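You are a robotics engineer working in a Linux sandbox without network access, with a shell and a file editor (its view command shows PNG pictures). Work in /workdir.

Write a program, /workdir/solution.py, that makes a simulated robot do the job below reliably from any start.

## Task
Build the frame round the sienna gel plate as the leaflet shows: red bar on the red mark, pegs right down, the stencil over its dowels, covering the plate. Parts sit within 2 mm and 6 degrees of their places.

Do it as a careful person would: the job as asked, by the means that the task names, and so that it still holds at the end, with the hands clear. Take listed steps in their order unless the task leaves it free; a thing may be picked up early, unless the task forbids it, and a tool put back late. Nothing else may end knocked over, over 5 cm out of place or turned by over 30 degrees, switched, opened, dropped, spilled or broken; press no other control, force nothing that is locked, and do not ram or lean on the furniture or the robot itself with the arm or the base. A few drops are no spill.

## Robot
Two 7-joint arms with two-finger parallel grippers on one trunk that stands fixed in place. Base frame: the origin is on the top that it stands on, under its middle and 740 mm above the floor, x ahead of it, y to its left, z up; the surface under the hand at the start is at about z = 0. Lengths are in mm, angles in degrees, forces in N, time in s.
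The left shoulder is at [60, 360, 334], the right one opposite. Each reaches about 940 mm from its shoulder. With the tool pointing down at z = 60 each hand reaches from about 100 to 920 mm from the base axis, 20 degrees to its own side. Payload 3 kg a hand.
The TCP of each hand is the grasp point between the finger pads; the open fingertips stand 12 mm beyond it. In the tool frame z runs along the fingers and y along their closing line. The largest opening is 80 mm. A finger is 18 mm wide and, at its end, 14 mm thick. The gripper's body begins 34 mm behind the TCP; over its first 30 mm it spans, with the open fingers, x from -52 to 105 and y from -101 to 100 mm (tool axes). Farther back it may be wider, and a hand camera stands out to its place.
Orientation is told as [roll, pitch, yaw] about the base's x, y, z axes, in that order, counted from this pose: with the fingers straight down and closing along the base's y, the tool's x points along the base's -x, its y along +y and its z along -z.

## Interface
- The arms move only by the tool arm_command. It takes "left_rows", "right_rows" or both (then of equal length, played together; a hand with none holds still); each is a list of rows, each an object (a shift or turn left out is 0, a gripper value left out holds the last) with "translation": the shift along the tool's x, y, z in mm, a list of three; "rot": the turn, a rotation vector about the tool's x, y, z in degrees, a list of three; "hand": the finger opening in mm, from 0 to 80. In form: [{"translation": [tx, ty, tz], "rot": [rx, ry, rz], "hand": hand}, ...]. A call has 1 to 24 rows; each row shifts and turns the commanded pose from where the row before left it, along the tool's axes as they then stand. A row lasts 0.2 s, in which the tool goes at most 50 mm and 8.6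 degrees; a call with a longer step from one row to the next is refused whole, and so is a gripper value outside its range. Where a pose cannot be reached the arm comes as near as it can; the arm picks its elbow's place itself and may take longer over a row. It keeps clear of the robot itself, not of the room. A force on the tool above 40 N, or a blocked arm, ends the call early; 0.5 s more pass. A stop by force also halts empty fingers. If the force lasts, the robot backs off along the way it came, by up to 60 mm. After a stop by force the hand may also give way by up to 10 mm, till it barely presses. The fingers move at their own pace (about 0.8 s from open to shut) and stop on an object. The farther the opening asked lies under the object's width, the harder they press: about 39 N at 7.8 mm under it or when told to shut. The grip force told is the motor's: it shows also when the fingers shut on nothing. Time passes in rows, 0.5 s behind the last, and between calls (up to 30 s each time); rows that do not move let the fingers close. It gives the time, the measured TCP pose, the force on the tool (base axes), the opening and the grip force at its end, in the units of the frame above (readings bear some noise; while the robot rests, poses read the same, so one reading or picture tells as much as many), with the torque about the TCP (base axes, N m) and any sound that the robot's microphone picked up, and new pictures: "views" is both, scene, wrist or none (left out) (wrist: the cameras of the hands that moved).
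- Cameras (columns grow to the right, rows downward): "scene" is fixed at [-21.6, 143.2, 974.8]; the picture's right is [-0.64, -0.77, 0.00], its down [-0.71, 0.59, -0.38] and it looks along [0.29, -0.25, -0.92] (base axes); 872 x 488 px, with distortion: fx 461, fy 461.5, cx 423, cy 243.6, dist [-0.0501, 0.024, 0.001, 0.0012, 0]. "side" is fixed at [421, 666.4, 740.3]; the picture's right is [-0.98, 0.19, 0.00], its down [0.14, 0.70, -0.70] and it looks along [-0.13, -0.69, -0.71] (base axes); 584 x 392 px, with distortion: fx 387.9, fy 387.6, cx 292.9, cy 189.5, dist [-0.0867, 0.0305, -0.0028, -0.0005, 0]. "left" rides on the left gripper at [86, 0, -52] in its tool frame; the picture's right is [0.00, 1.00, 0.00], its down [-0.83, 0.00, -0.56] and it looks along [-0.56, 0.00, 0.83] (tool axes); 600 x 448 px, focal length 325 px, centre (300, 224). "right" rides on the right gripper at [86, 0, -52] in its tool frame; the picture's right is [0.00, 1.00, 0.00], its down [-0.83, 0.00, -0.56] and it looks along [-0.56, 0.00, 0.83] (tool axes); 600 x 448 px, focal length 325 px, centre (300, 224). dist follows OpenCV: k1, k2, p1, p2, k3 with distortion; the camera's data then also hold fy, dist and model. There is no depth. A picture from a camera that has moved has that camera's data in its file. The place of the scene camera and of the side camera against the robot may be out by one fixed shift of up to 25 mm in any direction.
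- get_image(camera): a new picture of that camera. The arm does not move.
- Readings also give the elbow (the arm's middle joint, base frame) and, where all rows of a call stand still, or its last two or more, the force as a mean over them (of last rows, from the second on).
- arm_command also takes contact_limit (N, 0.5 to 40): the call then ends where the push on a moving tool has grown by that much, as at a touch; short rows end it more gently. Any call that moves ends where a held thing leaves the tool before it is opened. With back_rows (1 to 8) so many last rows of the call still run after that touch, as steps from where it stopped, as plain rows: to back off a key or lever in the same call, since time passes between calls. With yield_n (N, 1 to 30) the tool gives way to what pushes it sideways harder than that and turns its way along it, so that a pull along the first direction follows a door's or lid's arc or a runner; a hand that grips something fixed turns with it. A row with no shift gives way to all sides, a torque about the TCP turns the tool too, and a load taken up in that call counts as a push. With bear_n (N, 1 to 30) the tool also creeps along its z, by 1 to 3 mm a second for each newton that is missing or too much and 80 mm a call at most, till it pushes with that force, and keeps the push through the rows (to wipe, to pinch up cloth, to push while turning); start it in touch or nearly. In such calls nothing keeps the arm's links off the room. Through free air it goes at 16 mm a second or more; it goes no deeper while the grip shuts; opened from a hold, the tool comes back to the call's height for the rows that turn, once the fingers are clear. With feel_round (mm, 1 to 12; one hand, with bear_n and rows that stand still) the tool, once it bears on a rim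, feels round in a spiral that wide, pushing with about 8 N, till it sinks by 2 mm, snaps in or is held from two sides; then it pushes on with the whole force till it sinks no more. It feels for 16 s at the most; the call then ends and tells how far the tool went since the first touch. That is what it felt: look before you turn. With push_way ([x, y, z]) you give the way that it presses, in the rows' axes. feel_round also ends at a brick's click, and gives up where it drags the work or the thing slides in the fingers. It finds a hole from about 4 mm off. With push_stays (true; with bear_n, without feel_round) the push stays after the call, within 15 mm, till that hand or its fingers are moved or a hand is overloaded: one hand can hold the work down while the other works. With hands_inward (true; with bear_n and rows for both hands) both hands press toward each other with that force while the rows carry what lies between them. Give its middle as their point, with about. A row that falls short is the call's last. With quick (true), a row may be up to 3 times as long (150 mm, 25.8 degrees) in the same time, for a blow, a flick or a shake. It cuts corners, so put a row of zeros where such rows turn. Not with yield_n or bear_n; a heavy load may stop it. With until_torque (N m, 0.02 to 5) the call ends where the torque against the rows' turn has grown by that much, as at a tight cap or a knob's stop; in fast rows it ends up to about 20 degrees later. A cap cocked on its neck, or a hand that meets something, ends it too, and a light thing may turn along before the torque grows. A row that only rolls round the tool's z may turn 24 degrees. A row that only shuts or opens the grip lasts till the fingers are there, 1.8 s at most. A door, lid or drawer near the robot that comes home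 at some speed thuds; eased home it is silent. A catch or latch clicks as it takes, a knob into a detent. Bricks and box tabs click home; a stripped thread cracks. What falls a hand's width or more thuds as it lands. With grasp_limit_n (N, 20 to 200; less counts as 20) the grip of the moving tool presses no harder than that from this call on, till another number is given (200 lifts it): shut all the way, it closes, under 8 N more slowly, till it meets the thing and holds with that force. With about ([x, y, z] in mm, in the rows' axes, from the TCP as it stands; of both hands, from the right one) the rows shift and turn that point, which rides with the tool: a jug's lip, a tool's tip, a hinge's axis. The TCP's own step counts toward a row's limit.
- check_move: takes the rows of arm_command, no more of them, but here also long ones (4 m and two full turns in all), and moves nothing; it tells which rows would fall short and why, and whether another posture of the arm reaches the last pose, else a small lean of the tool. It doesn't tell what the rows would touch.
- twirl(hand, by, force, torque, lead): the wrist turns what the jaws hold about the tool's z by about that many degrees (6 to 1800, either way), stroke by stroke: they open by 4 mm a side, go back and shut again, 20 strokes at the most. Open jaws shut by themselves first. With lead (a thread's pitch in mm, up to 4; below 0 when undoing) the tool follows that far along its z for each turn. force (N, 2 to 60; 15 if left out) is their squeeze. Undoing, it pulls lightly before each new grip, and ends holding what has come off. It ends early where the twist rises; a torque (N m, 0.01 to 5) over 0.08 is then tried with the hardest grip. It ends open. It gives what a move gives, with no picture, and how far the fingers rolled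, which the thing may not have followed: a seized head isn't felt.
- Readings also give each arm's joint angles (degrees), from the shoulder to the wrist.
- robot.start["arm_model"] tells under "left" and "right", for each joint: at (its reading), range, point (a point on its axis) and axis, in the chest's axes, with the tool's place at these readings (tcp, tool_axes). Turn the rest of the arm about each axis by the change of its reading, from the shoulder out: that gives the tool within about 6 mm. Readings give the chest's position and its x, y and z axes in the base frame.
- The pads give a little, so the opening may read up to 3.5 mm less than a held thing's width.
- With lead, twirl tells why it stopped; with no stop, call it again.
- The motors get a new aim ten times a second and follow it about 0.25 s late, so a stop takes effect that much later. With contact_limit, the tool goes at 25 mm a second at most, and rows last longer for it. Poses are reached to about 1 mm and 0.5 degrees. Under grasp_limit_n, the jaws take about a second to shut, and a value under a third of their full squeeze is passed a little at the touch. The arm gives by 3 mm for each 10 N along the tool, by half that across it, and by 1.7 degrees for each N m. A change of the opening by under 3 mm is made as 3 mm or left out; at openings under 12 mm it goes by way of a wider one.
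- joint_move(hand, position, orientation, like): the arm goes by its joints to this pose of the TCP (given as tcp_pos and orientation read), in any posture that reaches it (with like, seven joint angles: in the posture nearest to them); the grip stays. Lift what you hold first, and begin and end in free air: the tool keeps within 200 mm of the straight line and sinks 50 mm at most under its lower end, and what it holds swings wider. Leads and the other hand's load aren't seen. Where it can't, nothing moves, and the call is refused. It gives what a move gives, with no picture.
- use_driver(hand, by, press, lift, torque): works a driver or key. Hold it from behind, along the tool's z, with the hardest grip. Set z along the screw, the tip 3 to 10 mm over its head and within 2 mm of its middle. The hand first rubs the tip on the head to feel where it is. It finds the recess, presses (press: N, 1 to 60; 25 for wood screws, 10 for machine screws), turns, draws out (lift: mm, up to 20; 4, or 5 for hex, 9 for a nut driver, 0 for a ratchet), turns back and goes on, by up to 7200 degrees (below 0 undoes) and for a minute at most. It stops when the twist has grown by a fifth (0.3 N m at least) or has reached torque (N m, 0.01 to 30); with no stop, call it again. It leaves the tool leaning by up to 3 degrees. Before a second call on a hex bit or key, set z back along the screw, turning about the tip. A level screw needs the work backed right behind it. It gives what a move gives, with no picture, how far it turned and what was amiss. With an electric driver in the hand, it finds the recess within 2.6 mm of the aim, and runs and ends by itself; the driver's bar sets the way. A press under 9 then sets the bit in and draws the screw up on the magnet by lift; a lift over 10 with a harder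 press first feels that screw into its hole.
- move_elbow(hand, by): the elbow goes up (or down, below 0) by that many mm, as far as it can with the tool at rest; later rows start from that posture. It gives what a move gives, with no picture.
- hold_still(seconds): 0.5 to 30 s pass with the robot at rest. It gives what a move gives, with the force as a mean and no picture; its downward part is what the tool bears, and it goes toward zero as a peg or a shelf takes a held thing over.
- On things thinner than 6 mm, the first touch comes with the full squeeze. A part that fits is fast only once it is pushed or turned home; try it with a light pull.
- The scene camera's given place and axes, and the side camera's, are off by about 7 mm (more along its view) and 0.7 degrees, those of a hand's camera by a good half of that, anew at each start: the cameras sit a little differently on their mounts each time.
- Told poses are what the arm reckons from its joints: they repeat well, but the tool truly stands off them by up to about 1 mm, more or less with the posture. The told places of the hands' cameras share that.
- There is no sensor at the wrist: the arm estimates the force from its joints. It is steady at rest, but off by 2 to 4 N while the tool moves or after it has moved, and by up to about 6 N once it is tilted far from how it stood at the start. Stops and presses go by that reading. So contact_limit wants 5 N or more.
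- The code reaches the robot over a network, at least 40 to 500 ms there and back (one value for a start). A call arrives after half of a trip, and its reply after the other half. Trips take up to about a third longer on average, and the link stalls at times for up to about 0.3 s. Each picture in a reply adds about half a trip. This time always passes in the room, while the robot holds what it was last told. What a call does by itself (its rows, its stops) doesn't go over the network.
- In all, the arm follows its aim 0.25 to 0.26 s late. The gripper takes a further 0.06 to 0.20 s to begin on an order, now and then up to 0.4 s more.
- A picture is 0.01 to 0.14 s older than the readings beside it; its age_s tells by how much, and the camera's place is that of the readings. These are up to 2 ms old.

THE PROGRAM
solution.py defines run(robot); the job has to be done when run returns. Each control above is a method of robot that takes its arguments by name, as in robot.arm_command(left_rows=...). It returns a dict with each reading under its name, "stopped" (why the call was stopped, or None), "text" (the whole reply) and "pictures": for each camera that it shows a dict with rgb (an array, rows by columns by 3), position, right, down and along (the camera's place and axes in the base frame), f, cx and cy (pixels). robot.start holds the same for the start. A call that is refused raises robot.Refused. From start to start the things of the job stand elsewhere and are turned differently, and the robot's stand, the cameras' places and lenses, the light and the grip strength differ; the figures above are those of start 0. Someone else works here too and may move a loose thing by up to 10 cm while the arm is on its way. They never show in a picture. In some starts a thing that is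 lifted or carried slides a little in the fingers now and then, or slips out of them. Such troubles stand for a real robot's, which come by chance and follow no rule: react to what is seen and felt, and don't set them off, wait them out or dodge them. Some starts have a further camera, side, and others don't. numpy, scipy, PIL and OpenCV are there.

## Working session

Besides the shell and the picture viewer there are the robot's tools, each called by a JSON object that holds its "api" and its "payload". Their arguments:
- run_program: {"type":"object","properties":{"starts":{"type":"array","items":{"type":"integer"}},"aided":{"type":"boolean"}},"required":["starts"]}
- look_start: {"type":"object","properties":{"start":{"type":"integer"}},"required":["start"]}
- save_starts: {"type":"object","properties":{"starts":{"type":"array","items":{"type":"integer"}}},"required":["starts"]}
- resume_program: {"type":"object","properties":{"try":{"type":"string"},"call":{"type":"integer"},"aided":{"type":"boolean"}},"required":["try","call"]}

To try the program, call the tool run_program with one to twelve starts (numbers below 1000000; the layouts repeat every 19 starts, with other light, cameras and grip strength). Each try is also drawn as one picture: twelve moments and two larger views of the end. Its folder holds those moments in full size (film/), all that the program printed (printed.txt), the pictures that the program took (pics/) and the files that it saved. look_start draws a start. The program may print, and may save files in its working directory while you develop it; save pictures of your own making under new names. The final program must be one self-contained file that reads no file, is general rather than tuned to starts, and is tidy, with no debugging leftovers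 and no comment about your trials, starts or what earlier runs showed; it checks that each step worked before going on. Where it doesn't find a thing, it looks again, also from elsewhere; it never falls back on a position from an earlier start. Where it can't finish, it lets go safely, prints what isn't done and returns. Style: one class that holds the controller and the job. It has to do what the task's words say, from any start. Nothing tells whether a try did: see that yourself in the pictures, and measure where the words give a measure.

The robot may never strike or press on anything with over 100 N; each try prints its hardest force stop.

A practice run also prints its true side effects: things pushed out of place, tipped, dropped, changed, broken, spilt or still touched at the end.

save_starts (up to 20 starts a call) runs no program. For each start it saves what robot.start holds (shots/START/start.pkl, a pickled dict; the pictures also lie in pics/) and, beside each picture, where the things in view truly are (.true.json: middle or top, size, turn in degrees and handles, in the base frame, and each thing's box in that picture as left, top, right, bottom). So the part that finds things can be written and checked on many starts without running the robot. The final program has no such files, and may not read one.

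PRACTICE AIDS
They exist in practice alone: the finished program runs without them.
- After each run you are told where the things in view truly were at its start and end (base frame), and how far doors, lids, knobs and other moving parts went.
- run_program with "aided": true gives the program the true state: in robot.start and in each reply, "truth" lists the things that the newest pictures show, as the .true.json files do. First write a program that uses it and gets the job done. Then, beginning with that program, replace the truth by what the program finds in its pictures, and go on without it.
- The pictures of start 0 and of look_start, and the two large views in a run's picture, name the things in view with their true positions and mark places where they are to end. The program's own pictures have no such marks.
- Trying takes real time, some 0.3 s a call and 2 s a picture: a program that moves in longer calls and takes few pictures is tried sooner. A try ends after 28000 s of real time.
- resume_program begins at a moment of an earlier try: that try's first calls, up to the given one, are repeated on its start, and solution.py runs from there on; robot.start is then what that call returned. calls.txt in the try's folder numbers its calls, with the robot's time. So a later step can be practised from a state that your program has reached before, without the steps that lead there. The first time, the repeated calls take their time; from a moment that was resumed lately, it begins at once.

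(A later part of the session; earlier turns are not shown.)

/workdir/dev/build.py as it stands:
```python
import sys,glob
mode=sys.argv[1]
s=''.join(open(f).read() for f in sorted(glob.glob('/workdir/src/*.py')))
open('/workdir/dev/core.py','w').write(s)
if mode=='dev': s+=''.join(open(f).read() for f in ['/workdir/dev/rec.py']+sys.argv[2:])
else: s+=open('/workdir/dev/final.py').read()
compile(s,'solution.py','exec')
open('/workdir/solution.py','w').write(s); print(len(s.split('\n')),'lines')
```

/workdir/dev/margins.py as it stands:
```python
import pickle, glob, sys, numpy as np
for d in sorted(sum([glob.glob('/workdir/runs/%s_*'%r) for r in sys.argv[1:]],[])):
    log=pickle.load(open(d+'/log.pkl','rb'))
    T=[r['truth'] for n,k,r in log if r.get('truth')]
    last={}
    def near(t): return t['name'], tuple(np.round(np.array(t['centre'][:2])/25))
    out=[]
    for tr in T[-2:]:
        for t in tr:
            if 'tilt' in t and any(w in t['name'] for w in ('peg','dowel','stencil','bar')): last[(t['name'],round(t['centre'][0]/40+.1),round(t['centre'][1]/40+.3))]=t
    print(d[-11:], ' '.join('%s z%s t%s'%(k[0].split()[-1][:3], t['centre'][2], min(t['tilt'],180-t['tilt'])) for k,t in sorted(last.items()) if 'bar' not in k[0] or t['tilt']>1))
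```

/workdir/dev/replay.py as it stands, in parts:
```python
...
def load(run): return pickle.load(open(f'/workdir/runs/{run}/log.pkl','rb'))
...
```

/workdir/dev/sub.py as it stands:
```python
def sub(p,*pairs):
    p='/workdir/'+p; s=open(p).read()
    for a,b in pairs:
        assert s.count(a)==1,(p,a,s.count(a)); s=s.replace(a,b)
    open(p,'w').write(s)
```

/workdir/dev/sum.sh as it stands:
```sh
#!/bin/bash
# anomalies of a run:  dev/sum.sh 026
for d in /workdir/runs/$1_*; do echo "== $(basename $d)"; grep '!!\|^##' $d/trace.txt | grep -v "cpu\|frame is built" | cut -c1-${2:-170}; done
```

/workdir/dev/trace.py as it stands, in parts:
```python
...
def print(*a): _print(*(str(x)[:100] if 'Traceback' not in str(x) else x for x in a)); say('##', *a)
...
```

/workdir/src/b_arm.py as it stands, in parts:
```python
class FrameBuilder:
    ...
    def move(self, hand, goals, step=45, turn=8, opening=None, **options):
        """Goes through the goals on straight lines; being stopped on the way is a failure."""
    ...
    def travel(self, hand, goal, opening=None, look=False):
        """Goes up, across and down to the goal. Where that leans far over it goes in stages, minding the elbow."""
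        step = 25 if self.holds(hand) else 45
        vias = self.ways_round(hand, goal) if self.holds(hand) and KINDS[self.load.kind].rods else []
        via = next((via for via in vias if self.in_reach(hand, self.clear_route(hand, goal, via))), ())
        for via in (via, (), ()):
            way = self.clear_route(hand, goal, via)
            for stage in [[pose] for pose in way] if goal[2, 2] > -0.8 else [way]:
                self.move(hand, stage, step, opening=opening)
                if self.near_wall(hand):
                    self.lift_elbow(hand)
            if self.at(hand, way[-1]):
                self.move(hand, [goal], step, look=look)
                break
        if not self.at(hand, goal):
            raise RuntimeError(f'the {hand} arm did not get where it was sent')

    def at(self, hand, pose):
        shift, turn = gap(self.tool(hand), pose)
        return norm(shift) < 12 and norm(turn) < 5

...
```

```bash
cd /workdir; dev/sum.sh 044 180; python dev/margins.py 044 | cut -c1-200; rm -rf dev/src_044; cp -r src dev/src_044
```

```text
== 044_start65
 119  261s look_again: peg (244.5 -164.8 29.5|z 0.00 0.00 1.00|x0) q0.77 ERR[-0.5 2.2 -0.5] t0/0 !!
 122  266s look_again: peg (245.3 -164.3 29.4|z 0.00 0.00 1.00|x0) q0.56 ERR[0.3 2.7 -0.6] t0/0 !!
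 129  278s fit_load: peg held (0.9 -0.4 20.0|z 0.02 0.01 -1.00|x75) w14.2 ERR[-0.2 2.9 -0.1] t1/0 !!
 153  315s measure: peg err mean [-0.2 -0.6 -0.2] max 0.7 base [318.5 8.4 23.7] ERR[-1.6 -0.2 -1.1] t1/1 !!
 156  322s look_again: peg (245.2 -214.6 29.5|z 0.00 0.00 1.00|x0) q0.74 ERR[0.2 2.4 -0.5] t0/0 !!
 159  327s look_again: peg (245.8 -213.8 29.5|z 0.00 0.00 1.00|x0) q0.54 ERR[0.8 3.2 -0.5] t0/0 !!
 165  334s fit_load: peg held (-0.3 -0.2 20.6|z 0.05 0.02 -1.00|x60) w14.6 ERR[-0.3 2.1 -0.1] t2/0 !!
 200  394s fit_load: peg held (-5.6 0.0 24.0|z 0.27 0.00 -0.96|x90) w14.2 ERR[-0.7 2.1 0.6] t1/1 !!
 233  447s look_again: peg (245.3 -314.2 29.5|z 0.00 0.00 1.00|x-0) q0.56 ERR[0.3 2.8 -0.5] t0/0 !!
 239  456s fit_load: peg held (0.3 -0.2 21.1|z 0.04 0.03 -1.00|x60) w14.6 ERR[-0.6 1.8 -0.3] t2/1 !!
 264  496s measure: peg err mean [-0.7 -0.3 0.0] max 0.8 base [317.8 7.5 23.7] ERR[-1.8 0.1 -0.9] t1/2 !!
== 044_start67
  88  231s measure: red bar err mean [-0.7 0.1 -0.1] max 0.9 base [320.9 8.0 24.2] ERR[1.0 0.3 0.2] t4/0 !!
elbow y -417 j4 169 joint_moves 9 !!
== 044_start68
  64  144s measure: side bar err mean [-0.5 0.1 1.6] max 3.2 base [319.9 8.7 23.9] ERR[0.4 -0.2 -0.0] t1/1 !!
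  71  159s nudge: right side bar side -1 !!
## [stop] 112 stopped in row 4 (left hand): the held thing left the tool; the commanded pose is now the measured one
## Fitting a pale bar: stopped in row 4 (left hand): the held thing left the tool; the commanded pose is now the measured one
## [stop] 154 stopped in row 4 (left hand): the held thing left the tool; the commanded pose is now the measured one
## Fitting a peg: stopped in row 4 (left hand): the held thing left the tool; the commanded pose is now the measured one
## [stop] 323 stopped in row 6 (right hand): the held thing left the tool; the commanded pose is now the measured one
## Fitting a dowel: stopped in row 6 (right hand): the held thing left the tool; the commanded pose is now the measured one
 411  765s plan: stencil (357.3 292.7 18.9|z -0.01 -0.01 1.00|x-81) -> none !!
## [stop] 422 stopped in row 13 (right hand): the force on the tool changed by as much as was asked; the commanded pose now 
## [stop] 434 stopped in row 5 (right hand): the held thing left the tool; the commanded pose is now the measured one
## Fitting a stencil: stopped in row 5 (right hand): the held thing left the tool; the commanded pose is now the measured one
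== 044_start69
## Fitting a side bar: the side bar is not where it was seen
  52  118s recover: hover q0.05 (383.5 175.9 22.2|z -0.00 0.00 1.00|x3) ERR[-33.5 -101.1 0.2] t0/0 !!
  60  138s plan: side bar (417.0 276.6 22.4|z -0.00 -0.00 1.00|x4) -> right cost 5.4 open 26 grip (364.1 272.8 36.9|z 0.00 0.00 -1.00|x4) put (266.3 97.2 45.8|z 0.00 -0.00 -1.00|x0
elbow y -350 j4 169 joint_moves 11 !!
== 044_start71
 347  642s plan: stencil (439.2 215.1 18.9|z -0.00 -0.00 1.00|x-85) -> none !!
## [stop] 358 stopped in row 13 (right hand): the force on the tool changed by as much as was asked; the commanded pose now 
== 044_start72
 348  700s measure: dowel err mean [-0.2 -0.6 0.9] max 1.0 base [319.3 -91.7 24.8] ERR[0.1 0.6 1.7] t1/1 !!
== 044_start73
## Fitting a peg: the left arm did not get where it was sent
 347  690s fit_load: dowel held (0.1 -0.1 13.7|z -0.01 -0.00 -1.00|x-90) w10.9 ERR[0.6 -1.6 0.2] t0/0 !!
elbow y -410 j4 168 joint_moves 10 !!
== 044_start75
## [stop] 27 stopped in row 4 (left hand): the force on the tool changed by as much as was asked; the commanded pose now li
## Fitting a side bar: stopped in row 4 (left hand): the force on the tool changed by as much as was asked; the commanded pose now lies on the row's line, as far along as the tool 
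## Fitting a side bar: the side bar is not where it was seen
  35   77s recover: hover q0.24 (388.2 -160.4 22.2|z -0.00 -0.00 1.00|x180) ERR[-32.8 -22.4 0.2] t0/0 !!
 294  567s look_again: dowel (254.9 160.7 30.8|z -0.00 0.00 1.00|x0) q0.57 ERR[0.9 -2.3 0.8] t0/0 !!
 321  611s plan: dowel (185.6 268.5 6.0|z 1.00 0.00 -0.00|x-180) -> none !!
 321  611s plan: dowel (185.6 268.5 6.0|z -1.00 -0.00 0.00|x-180) -> none !!
## [stop] 334 stopped in row 13 (right hand): the force on the tool changed by as much as was asked; the commanded pose now 
 339  642s look_again: dowel (326.2 181.2 17.7|z -1.00 -0.03 -0.00|x3) q0.38 ERR[3.2 -2.8 -0.3] t90/90 !!
 431  785s measure: stencil err mean [0.1 1.1 0.4] max 1.7 base [319.4 7.4 24.4] ERR[-0.7 0.0 0.3] t0/0 !!
elbow y -421 j4 170 joint_moves 11 !!
== 044_start76
  41   97s measure: side bar err mean [-1.6 0.1 1.4] max 3.0 base [320.4 8.5 23.7] ERR[-0.2 0.6 -0.3] t1/1 !!
  48  113s nudge: left side bar side -1 !!
 102  240s measure: red bar err mean [-0.8 -0.1 8.1] max 8.4 base [321.0 8.9 23.6] ERR[1.2 0.1 -0.3] t1/0 !!
 108  255s nudge: left red bar side -1 !!
== 044_start77
== 044_start78
== 044_start83
  98  239s look_again: pale bar (388.6 -226.6 20.5|z 0.00 0.00 1.00|x1) q0.95 ERR[3.6 0.4 0.5] t0/0 !!
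 103  248s fit_load: pale bar held (1.5 0.1 12.7|z -0.00 0.00 -1.00|x0) w19.3 ERR[0.4 3.4 -0.0] t0/0 !!
 122  294s look_again: peg (246.2 -164.8 30.5|z 0.00 0.00 1.00|x0) q0.57 ERR[1.2 2.2 0.5] t0/0 !!
 129  307s fit_load: peg held (1.1 0.3 19.4|z 0.01 -0.00 -1.00|x75) w14.3 ERR[0.6 2.3 1.4] t1/0 !!
 137  320s push_down: short 25.5 off [1.0 -0.2 25.6] !!
## [stop] 138 stopped in row 3 (left hand): it sank and bears again, or is held from two sides; the commanded pose is now th
 248  524s fit_load: peg held (0.6 0.3 21.8|z 0.02 -0.01 -1.00|x60) w14.6 ERR[0.2 1.8 -0.0] t1/2 !!
044_start65 ste z47.0 t0 dow z42.0 t0 dow z42.0 t2 peg z34.0 t2 peg z34.0 t0 peg z34.0 t2 peg z34.0 t1
044_start67 ste z47.0 t0 dow z42.0 t1 dow z42.0 t1 peg z34.0 t2 peg z34.0 t0 peg z34.0 t1 peg z34.0 t1
044_start68 ste z47.0 t0 dow z42.0 t0 dow z42.0 t1 peg z34.0 t0 peg z34.0 t0 peg z34.0 t0 peg z34.0 t0
044_start69 ste z47.0 t0 dow z42.0 t0 dow z42.0 t0 peg z34.0 t0 peg z34.0 t1 peg z34.0 t0 peg z34.0 t0
044_start71 ste z47.0 t0 dow z42.0 t0 dow z42.0 t0 peg z34.0 t1 peg z34.0 t0 peg z34.0 t0 peg z34.0 t0
044_start72 ste z47.0 t0 dow z42.0 t0 dow z42.0 t1 peg z34.0 t1 peg z34.0 t0 peg z34.0 t0 peg z34.0 t0
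044_start73 ste z47.0 t0 dow z42.0 t1 dow z42.0 t0 peg z34.0 t1 peg z34.0 t0 peg z34.0 t0 peg z34.0 t0
044_start75 ste z47.0 t0 dow z42.0 t1 dow z42.0 t0 peg z34.0 t1 peg z34.0 t1 peg z34.0 t0 peg z34.0 t1
044_start76 ste z47.0 t0 dow z42.0 t1 dow z42.0 t1 peg z34.0 t0 peg z34.0 t0 peg z34.0 t0 peg z34.0 t2
044_start77 ste z47.0 t0 dow z42.0 t0 dow z42.0 t1 peg z34.0 t0 peg z34.0 t0 peg z34.0 t1 peg z34.0 t1
044_start78 ste z47.0 t0 dow z42.0 t0 dow z42.0 t0 peg z34.0 t0 peg z34.0 t0 peg z34.0 t0 peg z34.0 t0
044_start83 ste z47.0 t0 dow z43.0 t1 dow z42.0 t1 peg z34.0 t1 peg z34.0 t0 peg z34.0 t0 peg z34.0 t0
```

View /workdir/runs/044_start68/film.png

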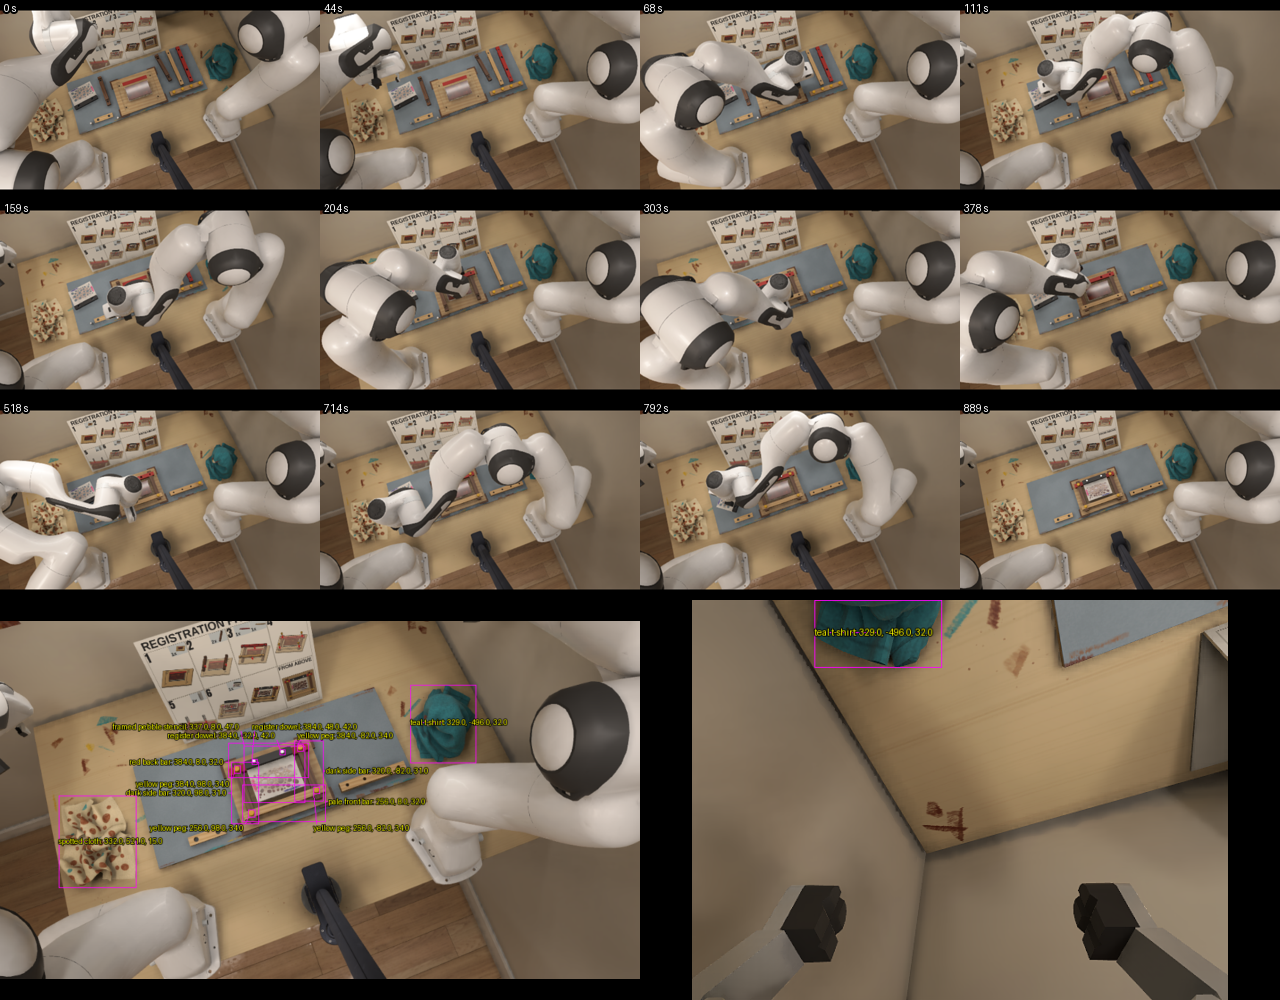

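```bash
cd /workdir && grep -v note_parts runs/044_start73/trace.txt | grep -B12 -A8 "did not get" | cut -c1-210; cat dev/elb.py
```

```text
 176  383s fit_load: peg held (5.8 0.1 21.6|z -0.26 -0.01 -0.97|x46) w14.5 ERR[0.2 0.4 -0.5] t1/1
 197  417s push_down: short -0.1 off [-0.2 0.3 -0.1]
 202  429s measure: peg err mean [-0.1 0.1 -0.0] max 0.1 base [319.5 -142.6 24.1] ERR[-0.3 0.2 -0.5] t0/1
 203  429s plan: peg (245.3 -416.3 29.5|z -0.00 0.00 1.00|x-0) -> left cost 3.1 open 34 grip (245.3 -416.3 52.7|z -0.35 -0.35 -0.87|x45) put (255.2 -52.8 56.7|z -0.35 -0.35 -0.87|x45)
 206  439s look_again: peg (245.4 -416.4 29.5|z -0.00 0.00 1.00|x-0) q0.62 ERR[0.4 0.6 -0.5] t0/0
 209  444s look_again: peg (245.6 -416.1 29.5|z -0.00 -0.00 1.00|x0) q0.60 ERR[0.6 0.9 -0.5] t0/0
 210  446s grasp: left w14.5 f38 held (12.0 0.0 19.8|z -0.50 -0.00 -0.86|x49)
 211  448s ways_round: [204.0 -53.2]
 215  456s fit_load: peg held (11.9 -0.1 20.0|z -0.51 0.01 -0.86|x49) w14.5 ERR[0.2 0.8 -0.5] t0/0
 235  489s push_down: short 0.0 off [-0.1 0.3 0.1]
 241  503s measure: peg err mean [-0.2 -0.2 0.1] max 0.3 base [319.4 -142.8 24.0] ERR[-0.1 -0.2 -0.5] t1/0
 242  503s plan: peg (245.4 -466.5 29.5|z -0.00 -0.00 1.00|x0) -> left cost 2.8 open 34 grip (245.4 -466.5 52.3|z -0.00 -0.37 -0.93|x90) put (383.8 -232.5 56.2|z 0.00 -0.37 -0.93|x90)
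## Fitting a peg: the left arm did not get where it was sent
 247  515s recover: done
 248  515s reaches: left NO (245.4 -466.5 52.3|z -0.00 -0.37 -0.93|x90) (383.8 -232.5 56.2|z 0.00 -0.37 -0.93|x90) left hand would fall short: row 2, 3, 4, 5, 6 (row 2: the arm would meet the other arm; short b
 251  520s plan: peg (245.4 -466.5 29.5|z -0.00 -0.00 1.00|x0) -> right cost 3.9 open 34 grip (245.4 -466.5 52.7|z -0.62 0.17 -0.77|x165) put (383.8 -232.5 56.6|z -0.62 0.16 -0.77|x165)
 259  532s look_again: peg (245.2 -467.1 29.5|z 0.00 0.00 1.00|x-0) q0.68 ERR[0.2 -0.1 -0.5] t0/0
 262  538s look_again: peg (245.3 -467.4 29.5|z 0.00 -0.00 1.00|x0) q0.59 ERR[0.3 -0.4 -0.5] t0/0
 263  540s grasp: right w14.3 f38 held (-15.1 0.0 17.9|z 0.64 0.00 -0.77|x161)
 264  542s ways_round: [383.9 -292.5]
 275  555s fit_load: peg held (-15.4 -0.2 18.4|z 0.63 0.01 -0.78|x161) w14.3 ERR[0.1 -0.4 -1.2] t1/1
import pickle, numpy as np, sys
log=pickle.load(open('/workdir/runs/'+sys.argv[1]+'/log.pkl','rb')); h=sys.argv[2]
for i in range(int(sys.argv[3]),min(len(log),int(sys.argv[4]))):
    n,k,r=log[i]
    if h+'_elbow' in r and (h+'_rows' in k or k.get('hand')==h):
        print(i,n[:9], np.round(r[h+'_tcp_pos']).astype(int), np.round(r[h+'_orientation']).astype(int), 'el',np.round(r[h+'_elbow']).astype(int), np.round(r[h+'_joint angles']).astype(int), r['time_s'], (r['stopped'] or '')[33:70])
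```

```bash
cd /workdir && for r in runs/044_* ; do grep push_down $r/trace.txt | awk -v r=$(basename $r) '{printf "%s %s %s | ", $5,$7,$8} END {print r}'; done; echo; for r in runs/042_* ; do grep push_down $r/trace.txt | awk -v r=$(basename $r) '{printf "%s %s %s | ", $5,$7,$8} END {print r}'; done
```

```text
0.5 [-0.1 -0.1 | 0.8 [0.2 -0.4 | -0.6 [0.4 0.1 | 0.2 [-0.0 0.3 | -0.2 [0.4 0.4 | -2.8 [0.3 -0.2 | -1.3 [0.1 0.3 | 044_start65
0.2 [-0.0 0.0 | 0.8 [0.3 0.3 | -0.3 [-0.1 0.5 | -0.3 [0.3 0.3 | -0.6 [0.1 -0.1 | -1.2 [-0.6 0.3 | 0.4 [-0.0 -0.5 | 044_start67
-0.5 [-0.4 0.4 | -0.6 [-0.5 0.1 | -0.9 [-0.2 -0.2 | 0.1 [0.1 -0.4 | -1.9 [-0.0 -0.6 | -0.6 [-0.4 -0.1 | 0.2 [0.1 -0.1 | 044_start68
0.9 [0.1 0.2 | -0.1 [-0.2 -0.2 | 0.4 [-0.2 0.0 | 0.6 [-0.4 0.4 | -0.9 [-0.3 -0.1 | -0.3 [0.1 0.5 | -0.3 [0.3 -0.5 | 044_start69
-0.5 [0.1 -0.4 | 0.9 [-0.2 -0.1 | -0.1 [0.2 -0.0 | -0.1 [0.3 0.2 | -0.2 [-0.2 -0.2 | -1.8 [0.5 0.5 | -0.5 [0.0 0.5 | 044_start71
-0.5 [0.2 0.7 | 0.8 [0.1 0.0 | -0.5 [0.1 0.3 | -0.2 [-0.0 -0.0 | -0.6 [0.3 -0.3 | -2.3 [-0.1 0.2 | -1.3 [0.5 0.3 | 044_start72
-0.2 [0.1 0.4 | -0.1 [-0.2 0.3 | 0.0 [-0.1 0.3 | -0.8 [0.1 0.3 | -0.1 [-0.6 -0.8 | -2.3 [-0.2 0.0 | -1.1 [0.1 -0.3 | 044_start73
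1.0 [0.1 0.3 | -0.0 [-0.3 0.1 | 0.4 [-0.3 0.4 | -0.0 [0.2 0.6 | 0.4 [0.3 0.1 | 0.1 [-0.1 -0.1 | -0.4 [-0.0 -0.3 | 044_start75
0.1 [-0.1 0.1 | 0.5 [0.0 0.1 | 0.3 [-0.4 0.1 | -0.3 [0.1 -0.2 | -1.6 [0.4 -0.2 | -0.4 [0.1 -0.1 | -0.6 [-0.2 0.1 | 044_start76
0.2 [0.2 0.2 | -0.3 [0.0 0.1 | -1.1 [0.1 -0.0 | -0.1 [-0.2 0.5 | -1.5 [-0.1 0.2 | -1.6 [0.1 0.2 | -0.3 [1.0 0.2 | 044_start77
-0.3 [-0.1 -0.1 | -0.0 [-0.1 0.4 | -0.2 [-0.0 0.2 | -0.3 [0.0 0.3 | -1.3 [0.1 -0.1 | -0.5 [0.3 0.1 | -0.1 [0.2 0.1 | 044_start78
25.5 [1.0 -0.2 | -0.3 [-0.5 0.6 | 0.3 [-0.0 0.2 | -1.8 [-0.2 -0.1 | -0.3 [0.5 0.1 | -2.3 [-0.2 -0.0 | -0.2 [-0.1 0.7 | 0.2 [0.2 -0.2 | 044_start83

-0.5 [-0.1 -0.1 | 0.7 [0.4 0.4 | 0.0 [0.0 0.3 | -0.8 [0.4 -0.1 | -1.8 [0.1 -0.3 | -0.3 [0.1 0.1 | -0.5 [0.8 -0.1 | 042_start44
25.0 [0.9 -0.3 | 0.8 [0.4 -0.8 | 24.8 [0.2 -1.0 | 0.9 [0.1 0.1 | 1.0 [-0.2 0.1 | 24.6 [0.7 -0.5 | 0.8 [0.3 -0.4 | -0.9 [-0.5 0.1 | -2.4 [0.2 -0.6 | 0.1 [0.5 -0.3 | 0.7 [0.7 0.1 | 042_start46
0.8 [-0.2 -0.0 | 0.2 [0.1 -0.1 | 24.2 [-0.1 0.1 | -1.0 [0.1 0.5 | -0.3 [-0.3 0.3 | -2.4 [-0.6 -0.1 | -0.8 [-0.1 0.5 | -0.4 [0.0 0.3 | 042_start47
-0.5 [0.5 0.3 | -0.1 [0.2 0.3 | 0.2 [0.1 0.5 | -0.4 [0.1 0.4 | -2.4 [-0.2 -0.2 | -0.3 [0.0 0.3 | -0.3 [-0.1 0.1 | 042_start48
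24.7 [0.9 -0.6 | 0.7 [-0.1 -0.1 | 0.7 [0.1 -0.2 | 0.1 [-0.5 0.4 | 0.3 [-0.1 0.2 | -1.6 [-0.3 -0.2 | -0.2 [0.2 0.3 | -0.8 [0.4 0.1 | 042_start49
-0.3 [0.2 0.1 | 0.1 [0.3 0.2 | 0.0 [0.4 0.2 | -0.0 [-0.1 0.2 | -2.5 [0.2 -0.2 | -0.1 [0.3 0.4 | 0.2 [0.4 -0.5 | 042_start50
21.2 [0.5 -1.2 | 9.3 [0.3 -1.6 | 6.1 [0.1 0.0 | 0.8 [0.6 0.3 | 0.1 [-0.2 0.2 | 0.5 [0.2 0.5 | -0.7 [0.3 0.2 | -2.0 [-0.0 0.3 | -2.4 [-0.4 0.1 | -0.3 [0.4 -0.3 | 0.2 [-0.0 -0.5 | 042_start51
0.1 [0.1 0.4 | 0.6 [0.2 -0.2 | 0.2 [-0.7 0.5 | -0.5 [0.1 -0.3 | -0.1 [-0.1 -0.2 | -0.2 [-0.0 0.3 | -1.4 [0.5 0.3 | 042_start52
24.4 [0.5 -0.5 | 0.3 [-0.4 -0.1 | 0.4 [0.0 0.2 | -0.0 [-0.0 0.0 | -0.2 [0.2 0.1 | -1.3 [0.4 0.2 | -0.4 [-0.0 0.4 | -0.3 [0.5 -0.4 | 042_start53
0.2 [-0.1 0.5 | -0.6 [0.0 0.1 | 21.7 [-0.7 -0.3 | -0.3 [-0.3 -0.4 | 4.3 [-0.0 1.0 | -0.6 [-0.0 -0.3 | -0.7 [0.4 -0.1 | -0.8 [0.1 0.3 | -2.1 [-0.3 -0.0 | -0.4 [0.1 -0.6 | 042_start54
-0.8 [0.0 0.1 | -0.6 [-0.3 0.2 | 0.3 [-0.1 0.1 | 1.9 [0.4 -0.3 | 1.9 [0.3 -0.1 | 1.6 [-0.8 -0.4 | 0.1 [0.6 0.3 | -1.8 [-0.5 -0.2 | -1.2 [-0.4 0.1 | -0.0 [-0.2 0.2 | 042_start56
-0.5 [-0.3 -0.1 | -0.3 [-0.1 -0.5 | -0.3 [-0.1 0.4 | 24.1 [0.3 1.2 | 0.2 [0.0 -0.2 | -1.8 [-0.2 0.0 | -0.0 [0.0 0.0 | -1.3 [-0.2 0.6 | 042_start64
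```

```bash
cd /workdir && python dev/elb.py 044_start73 left 240 260; python dev/elb.py 044_start73 right 200 260; python - <<'EOF'
import pickle
log=pickle.load(open('/workdir/runs/044_start73/log.pkl','rb'))
for i in range(243,247): print(i, log[i][2]['text'][:400].replace('\n',' | '))
EOF
```

```text
240 arm_comma [ 377 -142  159] [ 0 34  0] el [313 262 516] [ 7 46 52 99 -8 70 59] 501.2 
241 arm_comma [ 377 -142  159] [ 0 34  0] el [313 262 516] [ 7 46 52 99 -8 70 59] 502.9 
243 arm_comma [ 277 -386  129] [  0  -8 -68] el [272 115 377] [ 35  78  72  69 -76  71  33] 508.9 
244 arm_comma [ 278 -386  129] [  0  -8 -68] el [272 116 377] [ 35  78  72  69 -76  71  33] 510.2 
245 arm_comma [ 278 -386  129] [  0  -8 -68] el [272 116 377] [ 35  78  72  69 -76  71  33] 511.4 
246 arm_comma [ 278 -386  129] [  0  -8 -68] el [272 116 377] [ 35  78  72  69 -76  71  33] 512.7 
247 arm_comma [ 278 -386  148] [  0  -8 -68] el [279 119 358] [ 33  84  83  69 -86  79  34] 514.8 
249 arm_comma [ 278 -386  147] [  0  -8 -68] el [279 119 357] [ 33  84  83  69 -86  79  34] 516.3 
250 joint_mov [480 350 330] [ 0  0 20] el [ 18 326 656] [-15 -23  15 142   7  60  16] 520.4 
252 arm_comma [ 480 -630  330] [  0   0 -20] el [  87 -388  658] [-21  -8 -12 128  -2  60 -11] 523.0 
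253 arm_comma [ 442 -602  295] [  0   6 -19] el [  75 -382  660] [-21 -11 -11 135  -4  62 -10] 524.2 
254 arm_comma [ 402 -574  260] [  0  13 -19] el [  66 -378  660] [-20 -12 -10 141  -6  64  -9] 525.5 
255 arm_comma [ 363 -548  225] [  0  20 -17] el [  64 -376  660] [-20 -13 -10 147  -7  65  -8] 526.8 
256 arm_comma [ 324 -520  189] [  0  27 -17] el [  69 -377  660] [-20 -12  -9 153  -8  66  -6] 528.0 
257 arm_comma [ 285 -494  155] [  0  33 -16] el [  80 -379  659] [-19 -10  -8 158  -8  65  -5] 529.3 
258 arm_comma [ 245 -466  120] [  0  40 -15] el [ 104 -385  657] [-18  -6  -7 163  -8  63  -4] 530.5 
259 arm_comma [ 246 -467  118] [  0  40 -15] el [ 107 -386  656] [-18  -5  -7 163  -8  62  -4] 532.1 
243 time_s: 508.9 | left_tcp_pos: [277.4, -386.3, 129.2] | left_orientation: [-0.2, -8.0, -68.0] | left_force: [-1.1, 1.0, -0.2] | left_wrist_torque: [-0.19, -0.3, -0.05] | left_grip_width: 50.0 | left_grip_force: 0.1 | left_joint angles: [35.1, 77.6, 71.8, 68.7, -75.6, 71.3, 32.9] | left_elbow: [272.1, 115.1, 376.9] | left hand out of reach, approached as far as the arm can: row 15 (row 15: the arm would meet the othe
244 time_s: 510.2 | left_tcp_pos: [277.6, -386.1, 129.4] | left_orientation: [-0.3, -8.0, -67.9] | left_force: [-0.9, 1.0, -0.4] | left_wrist_torque: [-0.21, -0.29, -0.08] | left_grip_width: 50.0 | left_grip_force: 0.0 | left_joint angles: [35.0, 77.5, 71.8, 68.8, -75.7, 71.2, 33.0] | left_elbow: [272.0, 115.9, 377.0] | left hand out of reach, approached as far as the arm can: row 2 (row 2: the arm would meet the other
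245 time_s: 511.4 | left_tcp_pos: [277.6, -386.2, 129.4] | left_orientation: [-0.3, -8.0, -67.9] | left_force: [-1.0, 0.9, -0.3] | left_wrist_torque: [-0.18, -0.31, -0.07] | left_grip_width: 50.0 | left_grip_force: 0.0 | left_joint angles: [35.0, 77.5, 71.8, 68.8, -75.7, 71.2, 33.0] | left_elbow: [272.0, 115.9, 377.0] | left hand out of reach, approached as far as the arm can: row 2 (row 2: the arm would meet the other
246 time_s: 512.7 | left_tcp_pos: [277.6, -386.2, 129.4] | left_orientation: [-0.3, -8.0, -67.9] | left_force: [-0.9, 0.9, -0.4] | left_mean force: [-0.93, 1.03, -0.46] | left_wrist_torque: [-0.18, -0.28, -0.07] | left_grip_width: 58.0 | left_grip_force: 0.1 | left_joint angles: [35.0, 77.5, 71.8, 68.8, -75.7, 71.2, 33.0] | left_elbow: [272.0, 115.9, 377.0] | right_tcp_pos: [480.8, -629.0, 329.8] | right_orientation: [-0.1
```

```bash
cd /workdir && cat src/e_plan.py dev/final.py; python dev/build.py final; python -m pyflakes solution.py 2>&1 | head; awk 'length>120' solution.py | wc -l; grep -n "open(\|truth\|pickle\|start[0-9]" solution.py
```

```text
    # ------------------------------------------------------------------ choosing hand and grip

    def obstacles(self, but=None):
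        """All that the hands must keep off, as (model, pose)."""
        things = [(KINDS[part.kind], part.pose) for part in self.parts if part is not but]
        return things if self.base is None else [*things, *self.fixed_things(), (SURROUNDINGS, self.base)]

    def clearance(self, heights, pose, points):
        """How far the lowest of these points of the tool stays above the relief."""
        points = placed(pose, points)
        return (points[:, 2] - self.height_at(heights, points)).min()

    def strain(self, hand, pose):
        """How awkward the pose is for that arm: near 0 is easy, and 10 or more is out of reach."""
        reach = norm(self.arm_span(hand, pose))
        yaw, middle = self.wrist_yaw(hand, pose)
        return (np.interp(reach, (305, 320, 345, 420, 680, 770, 800, 815), (10, 3, 1, 0, 0, 1, 3, 10))
                + np.interp(abs(yaw - middle), (0, 100, 145, 160), (0, 0.3, 1.5, 10)))

    @staticmethod
    def grip_at(pose, height, yaw=0, pitch=0, slide=0):
        """The tool with the lowest corner of its fingertips this high above the pose's origin."""
        lean = np.radians(pitch)
        return pose @ frame(slide) @ tool_pose((0, 0, height + TIP * np.cos(lean) + 9 * abs(np.sin(lean))), yaw, pitch)

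    @staticmethod
    def roll_of(pose):
        """How far a bar is rolled from right way up, in whole quarter turns."""
        return 90 * np.round(heading(pose[2, [2, 1]]) / 90)

    def grips(self, part, for_hand_over=False):
        """The ways to take the part, as (cost, tool pose, width between the fingers)."""
        model, pose = KINDS[part.kind], part.pose
        if model.rods and abs(pose[2, 2]) > 0.8:
            upright = frame(*pose[:3, 3])
            return [(abs(pitch) / 14, self.grip_at(upright, model.tips, yaw, pitch), model.width)
                    for yaw in range(0, 360, 15) for pitch in (0, 15, -15, 22, -22, 30, -30, 40)]
        if model.rods:
            level = frame(*pose[:3, 3], yaw=heading(pose[:3, 2]))
            if for_hand_over:
                return [(-pitch / 14, self.grip_at(level, -4.5, 0, pitch, -11), model.width) for pitch in (0, -12)]
            pitches = (0, 12, -12, 22, -22, 32)
            sideways = [(abs(pitch) / 14 + abs(skew) / 14 + abs(slide) / 8 + (tips + 4.5) / 2,
                         self.grip_at(level, tips, yaw + skew, pitch, slide), model.width + abs(skew) / 4)
                        for yaw, skew, pitch, slide, tips in product(
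                            (0, 180), (0, 20, -20, 40, -40), pitches, (0, 7, -7, 14, -14), (-4.5, -1))]
            endways = [(2 + abs(pitch) / 14 + abs(slide) / 4 + (tips + 4.5) / 2,
                        self.grip_at(level @ frame(yaw=90), tips, yaw, pitch, slide), 36)
                       for yaw, pitch, slide, tips in product((0, 180), pitches, (0, 4, -4, 7, -7), (-4.5, -1, 4))]
            return sideways + endways
        level = pose if part.kind == 'stencil' else pose @ frame(roll=-heading(pose[2, [2, 1]]))
        if for_hand_over:
            return [(0, self.grip_at(level, -2, yaw, 0, slide), model.width) for yaw, slide in ((0, -42), (180, 42))]
        slides = [slide for slide in (0, 15, -15, 30, -30, 53, -53, 112, -112) if abs(slide) <= model.boxes[0, 0, 1]]
        return [(abs(pitch) / 9 + abs(slide) / 20 + lift / 2,
                 self.grip_at(level, model.tips + lift, yaw, pitch, slide), model.width)
                for yaw, pitch, slide, lift in product((0, 180), (0, 12, -12, 20), slides, (0, 2, 3.5))]

    @staticmethod
    def as_held(name, pose, grip):
        """A part's pose in the tool's frame once the fingers have shut on it: they centre it, and square a flat one."""
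        held = inv(grip) @ pose
        held[1, 3] = 0
        return held if KINDS[name].rods else squared(held, (0, 1, 0))

    def plan(self, part, grips, goals):
        """Chooses hand, grip and opening to bring the part to one of its goals, or gives None.

        goals holds the poses of the part that will do, for each hand."""
        heights, options = self.relief(self.obstacles(but=part) + ROBOT_ROOM, 2), []
        for cost, grip, width in grips:
            spare = next((spare for spare in (18, 10, 6)
                          if self.clearance(heights, grip, hand_points(width + spare)) > 0.3), 0)
            for hand in HANDS if spare else ():
                effort = cost + self.strain(hand, grip) + (18 - spare) / 6
                effort += sum(self.alike(plan, hand, grip) for plan in self.tried)
                if effort < 10:
                    options.append((effort, hand, grip, width, spare))
        plans = []
        for effort, hand, grip, width, spare in sorted(options, key=lambda option: option[0])[:150]:
            hold = inv(self.as_held(part.kind, part.pose, grip))
            puts = [goal @ hold for goal in goals[hand]]
            costs = [self.strain(hand, put) + abs(self.wrist_yaw(hand, put)[0] - self.wrist_yaw(hand, grip)[0]) / 250
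                     + 10 * (self.clearance(heights, put, body_points()) < 2) for put in puts]
            plans += [SimpleNamespace(cost=effort + costs[index], hand=hand, grip=grip, width=width, spare=spare,
                                      put=puts[index], goal=index) for index in np.argsort(costs)[:2]]
        for _ in range(40):
            best = min(plans, key=lambda plan: plan.cost, default=None)
            if best is None or best.cost >= 10:
                break
            if self.reaches(best.hand, [best.grip, best.put]):
                self.tried.append(best)
                return best
            for plan in plans:
                plan.cost += 10 if plan is best else 0.4 * self.alike(best, plan.hand, plan.grip)
        return None

    def easiest(self, goals):
        """The hand, and the one of these poses, that its shut fingers reach most easily."""
        heights = self.relief(self.obstacles(), 2)
        for hand, goal in sorted(product(HANDS, goals), key=lambda option: self.strain(*option)):
            if self.clearance(heights, raised(goal, 1.5), hand_points(0)) > 0 and self.reaches(hand, [goal]):
                return hand, goal
        raise RuntimeError('no hand reaches the place')

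    @staticmethod
    def alike(plan, hand, grip):
        """Whether the plan takes its part with this hand and much the same grip."""
        return plan.hand == hand and norm(plan.grip[:3, 3] - grip[:3, 3]) < 12 and norm(gap(plan.grip, grip)[1]) < 32

    def free_spots(self, part):
        """Poses for the part, resting as it does now, on clear stretches of the board: a few for each heading."""
        points = KINDS[part.kind].points
        heights, level, spots = self.relief(self.obstacles(but=part), 24), self.base[2, 3] - 12, []
        resting = nudged(part.pose, -part.pose[:3, 3])
        if part.kind != 'peg' or abs(resting[2, 2]) > 0.3:
            resting = squared(resting, UP)
        for yaw in range(0, 360, 45):
            poses = [self.base @ frame(x, y, -12 - placed(resting, points)[:, 2].min(), yaw=yaw) @ resting
                     for x, y in product(range(114, -41, -22), range(-330, 331, 22))]
            poses = [pose for pose in poses
                     if np.abs(self.height_at(heights, placed(pose, points[::6])) - level).max() < 1]
            poses.sort(key=lambda pose: norm(pose[:2, 3] - [400, 0]) + norm(gap(pose, part.pose)[0]) / 2)
            spots += poses[:9:2]
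        return spots

    def lanes(self, part):
        """The (from, to) poses between which the shut fingers can push a lying rod onto open ground."""
        heights = self.relief(self.obstacles(but=part) + ROBOT_ROOM, 2)
        top = placed(part.pose, KINDS[part.kind].points)[:, 2].max()
        for turn, yaw, depth, aside in product(range(0, 360, 15), range(0, 360, 90), (9, 4), (0, 5, -5)):
            lane = frame(*part.pose[:2, 3], top, yaw=turn) @ frame(y=aside)
            way = [self.grip_at(lane, -depth, yaw, slide=slide) for slide in range(-36, 29, 8)]
            ground = self.height_at(heights, placed(lane, [(x, 0, 0) for x in range(25, 80, 6)]))
            if (ground.max() < top - 10 and ground.min() > self.base[2, 3] - 14
                    and all(self.clearance(heights, pose, hand_points(0)) > 0.3 for pose in way)):
                yield way[0], way[-1]

    def handy(self, spot, seat):
        """Whether one grip from above serves to take a part from the spot to its seat."""
        return any(sum(self.strain(hand, self.grip_at(pose, 0, yaw)) for pose in (spot, seat)) < 2
                   for hand in HANDS for yaw in (0, 180))


def run(robot):
    FrameBuilder(robot).build()
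1448 lines
python3.13: No module named pyflakes
0
```

```bash
cd /workdir && cat > /tmp/e.py <<'EOF'
import sys; sys.path.insert(0,'/workdir/dev')
from sub import sub
sub('src/b_arm.py',("""                self.move(hand, [goal], step, look=look)
                break
        if not self.at(hand, goal):
            raise RuntimeError(f'the {hand} arm did not get where it was sent')
""","""                self.move(hand, [goal], step, look=look)
                if self.at(hand, goal):
                    return
                break
        raise RuntimeError(f'the {hand} arm did not get where it was sent')
"""))
EOF
python /tmp/e.py && python dev/build.py final && cp solution.py dev/final_045.py && python - <<'EOF'
import ast,re
s=open('/workdir/solution.py').read(); t=ast.parse(s)
names=[n.name for n in ast.walk(t) if isinstance(n,ast.FunctionDef)]+[x.id for n in t.body if isinstance(n,ast.Assign) for x in n.targets if isinstance(x,ast.Name)]
print('unused:',[n for n in names if len(re.findall(r'\b%s\b'%n,s))<2], 'dups:',{n for n in names if names.count(n)>1})
print([n.name for n in t.body if isinstance(n,ast.ClassDef)])
EOF
```

```text
1449 lines
unused: ['__init__'] dups: set()
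['FrameBuilder']
```

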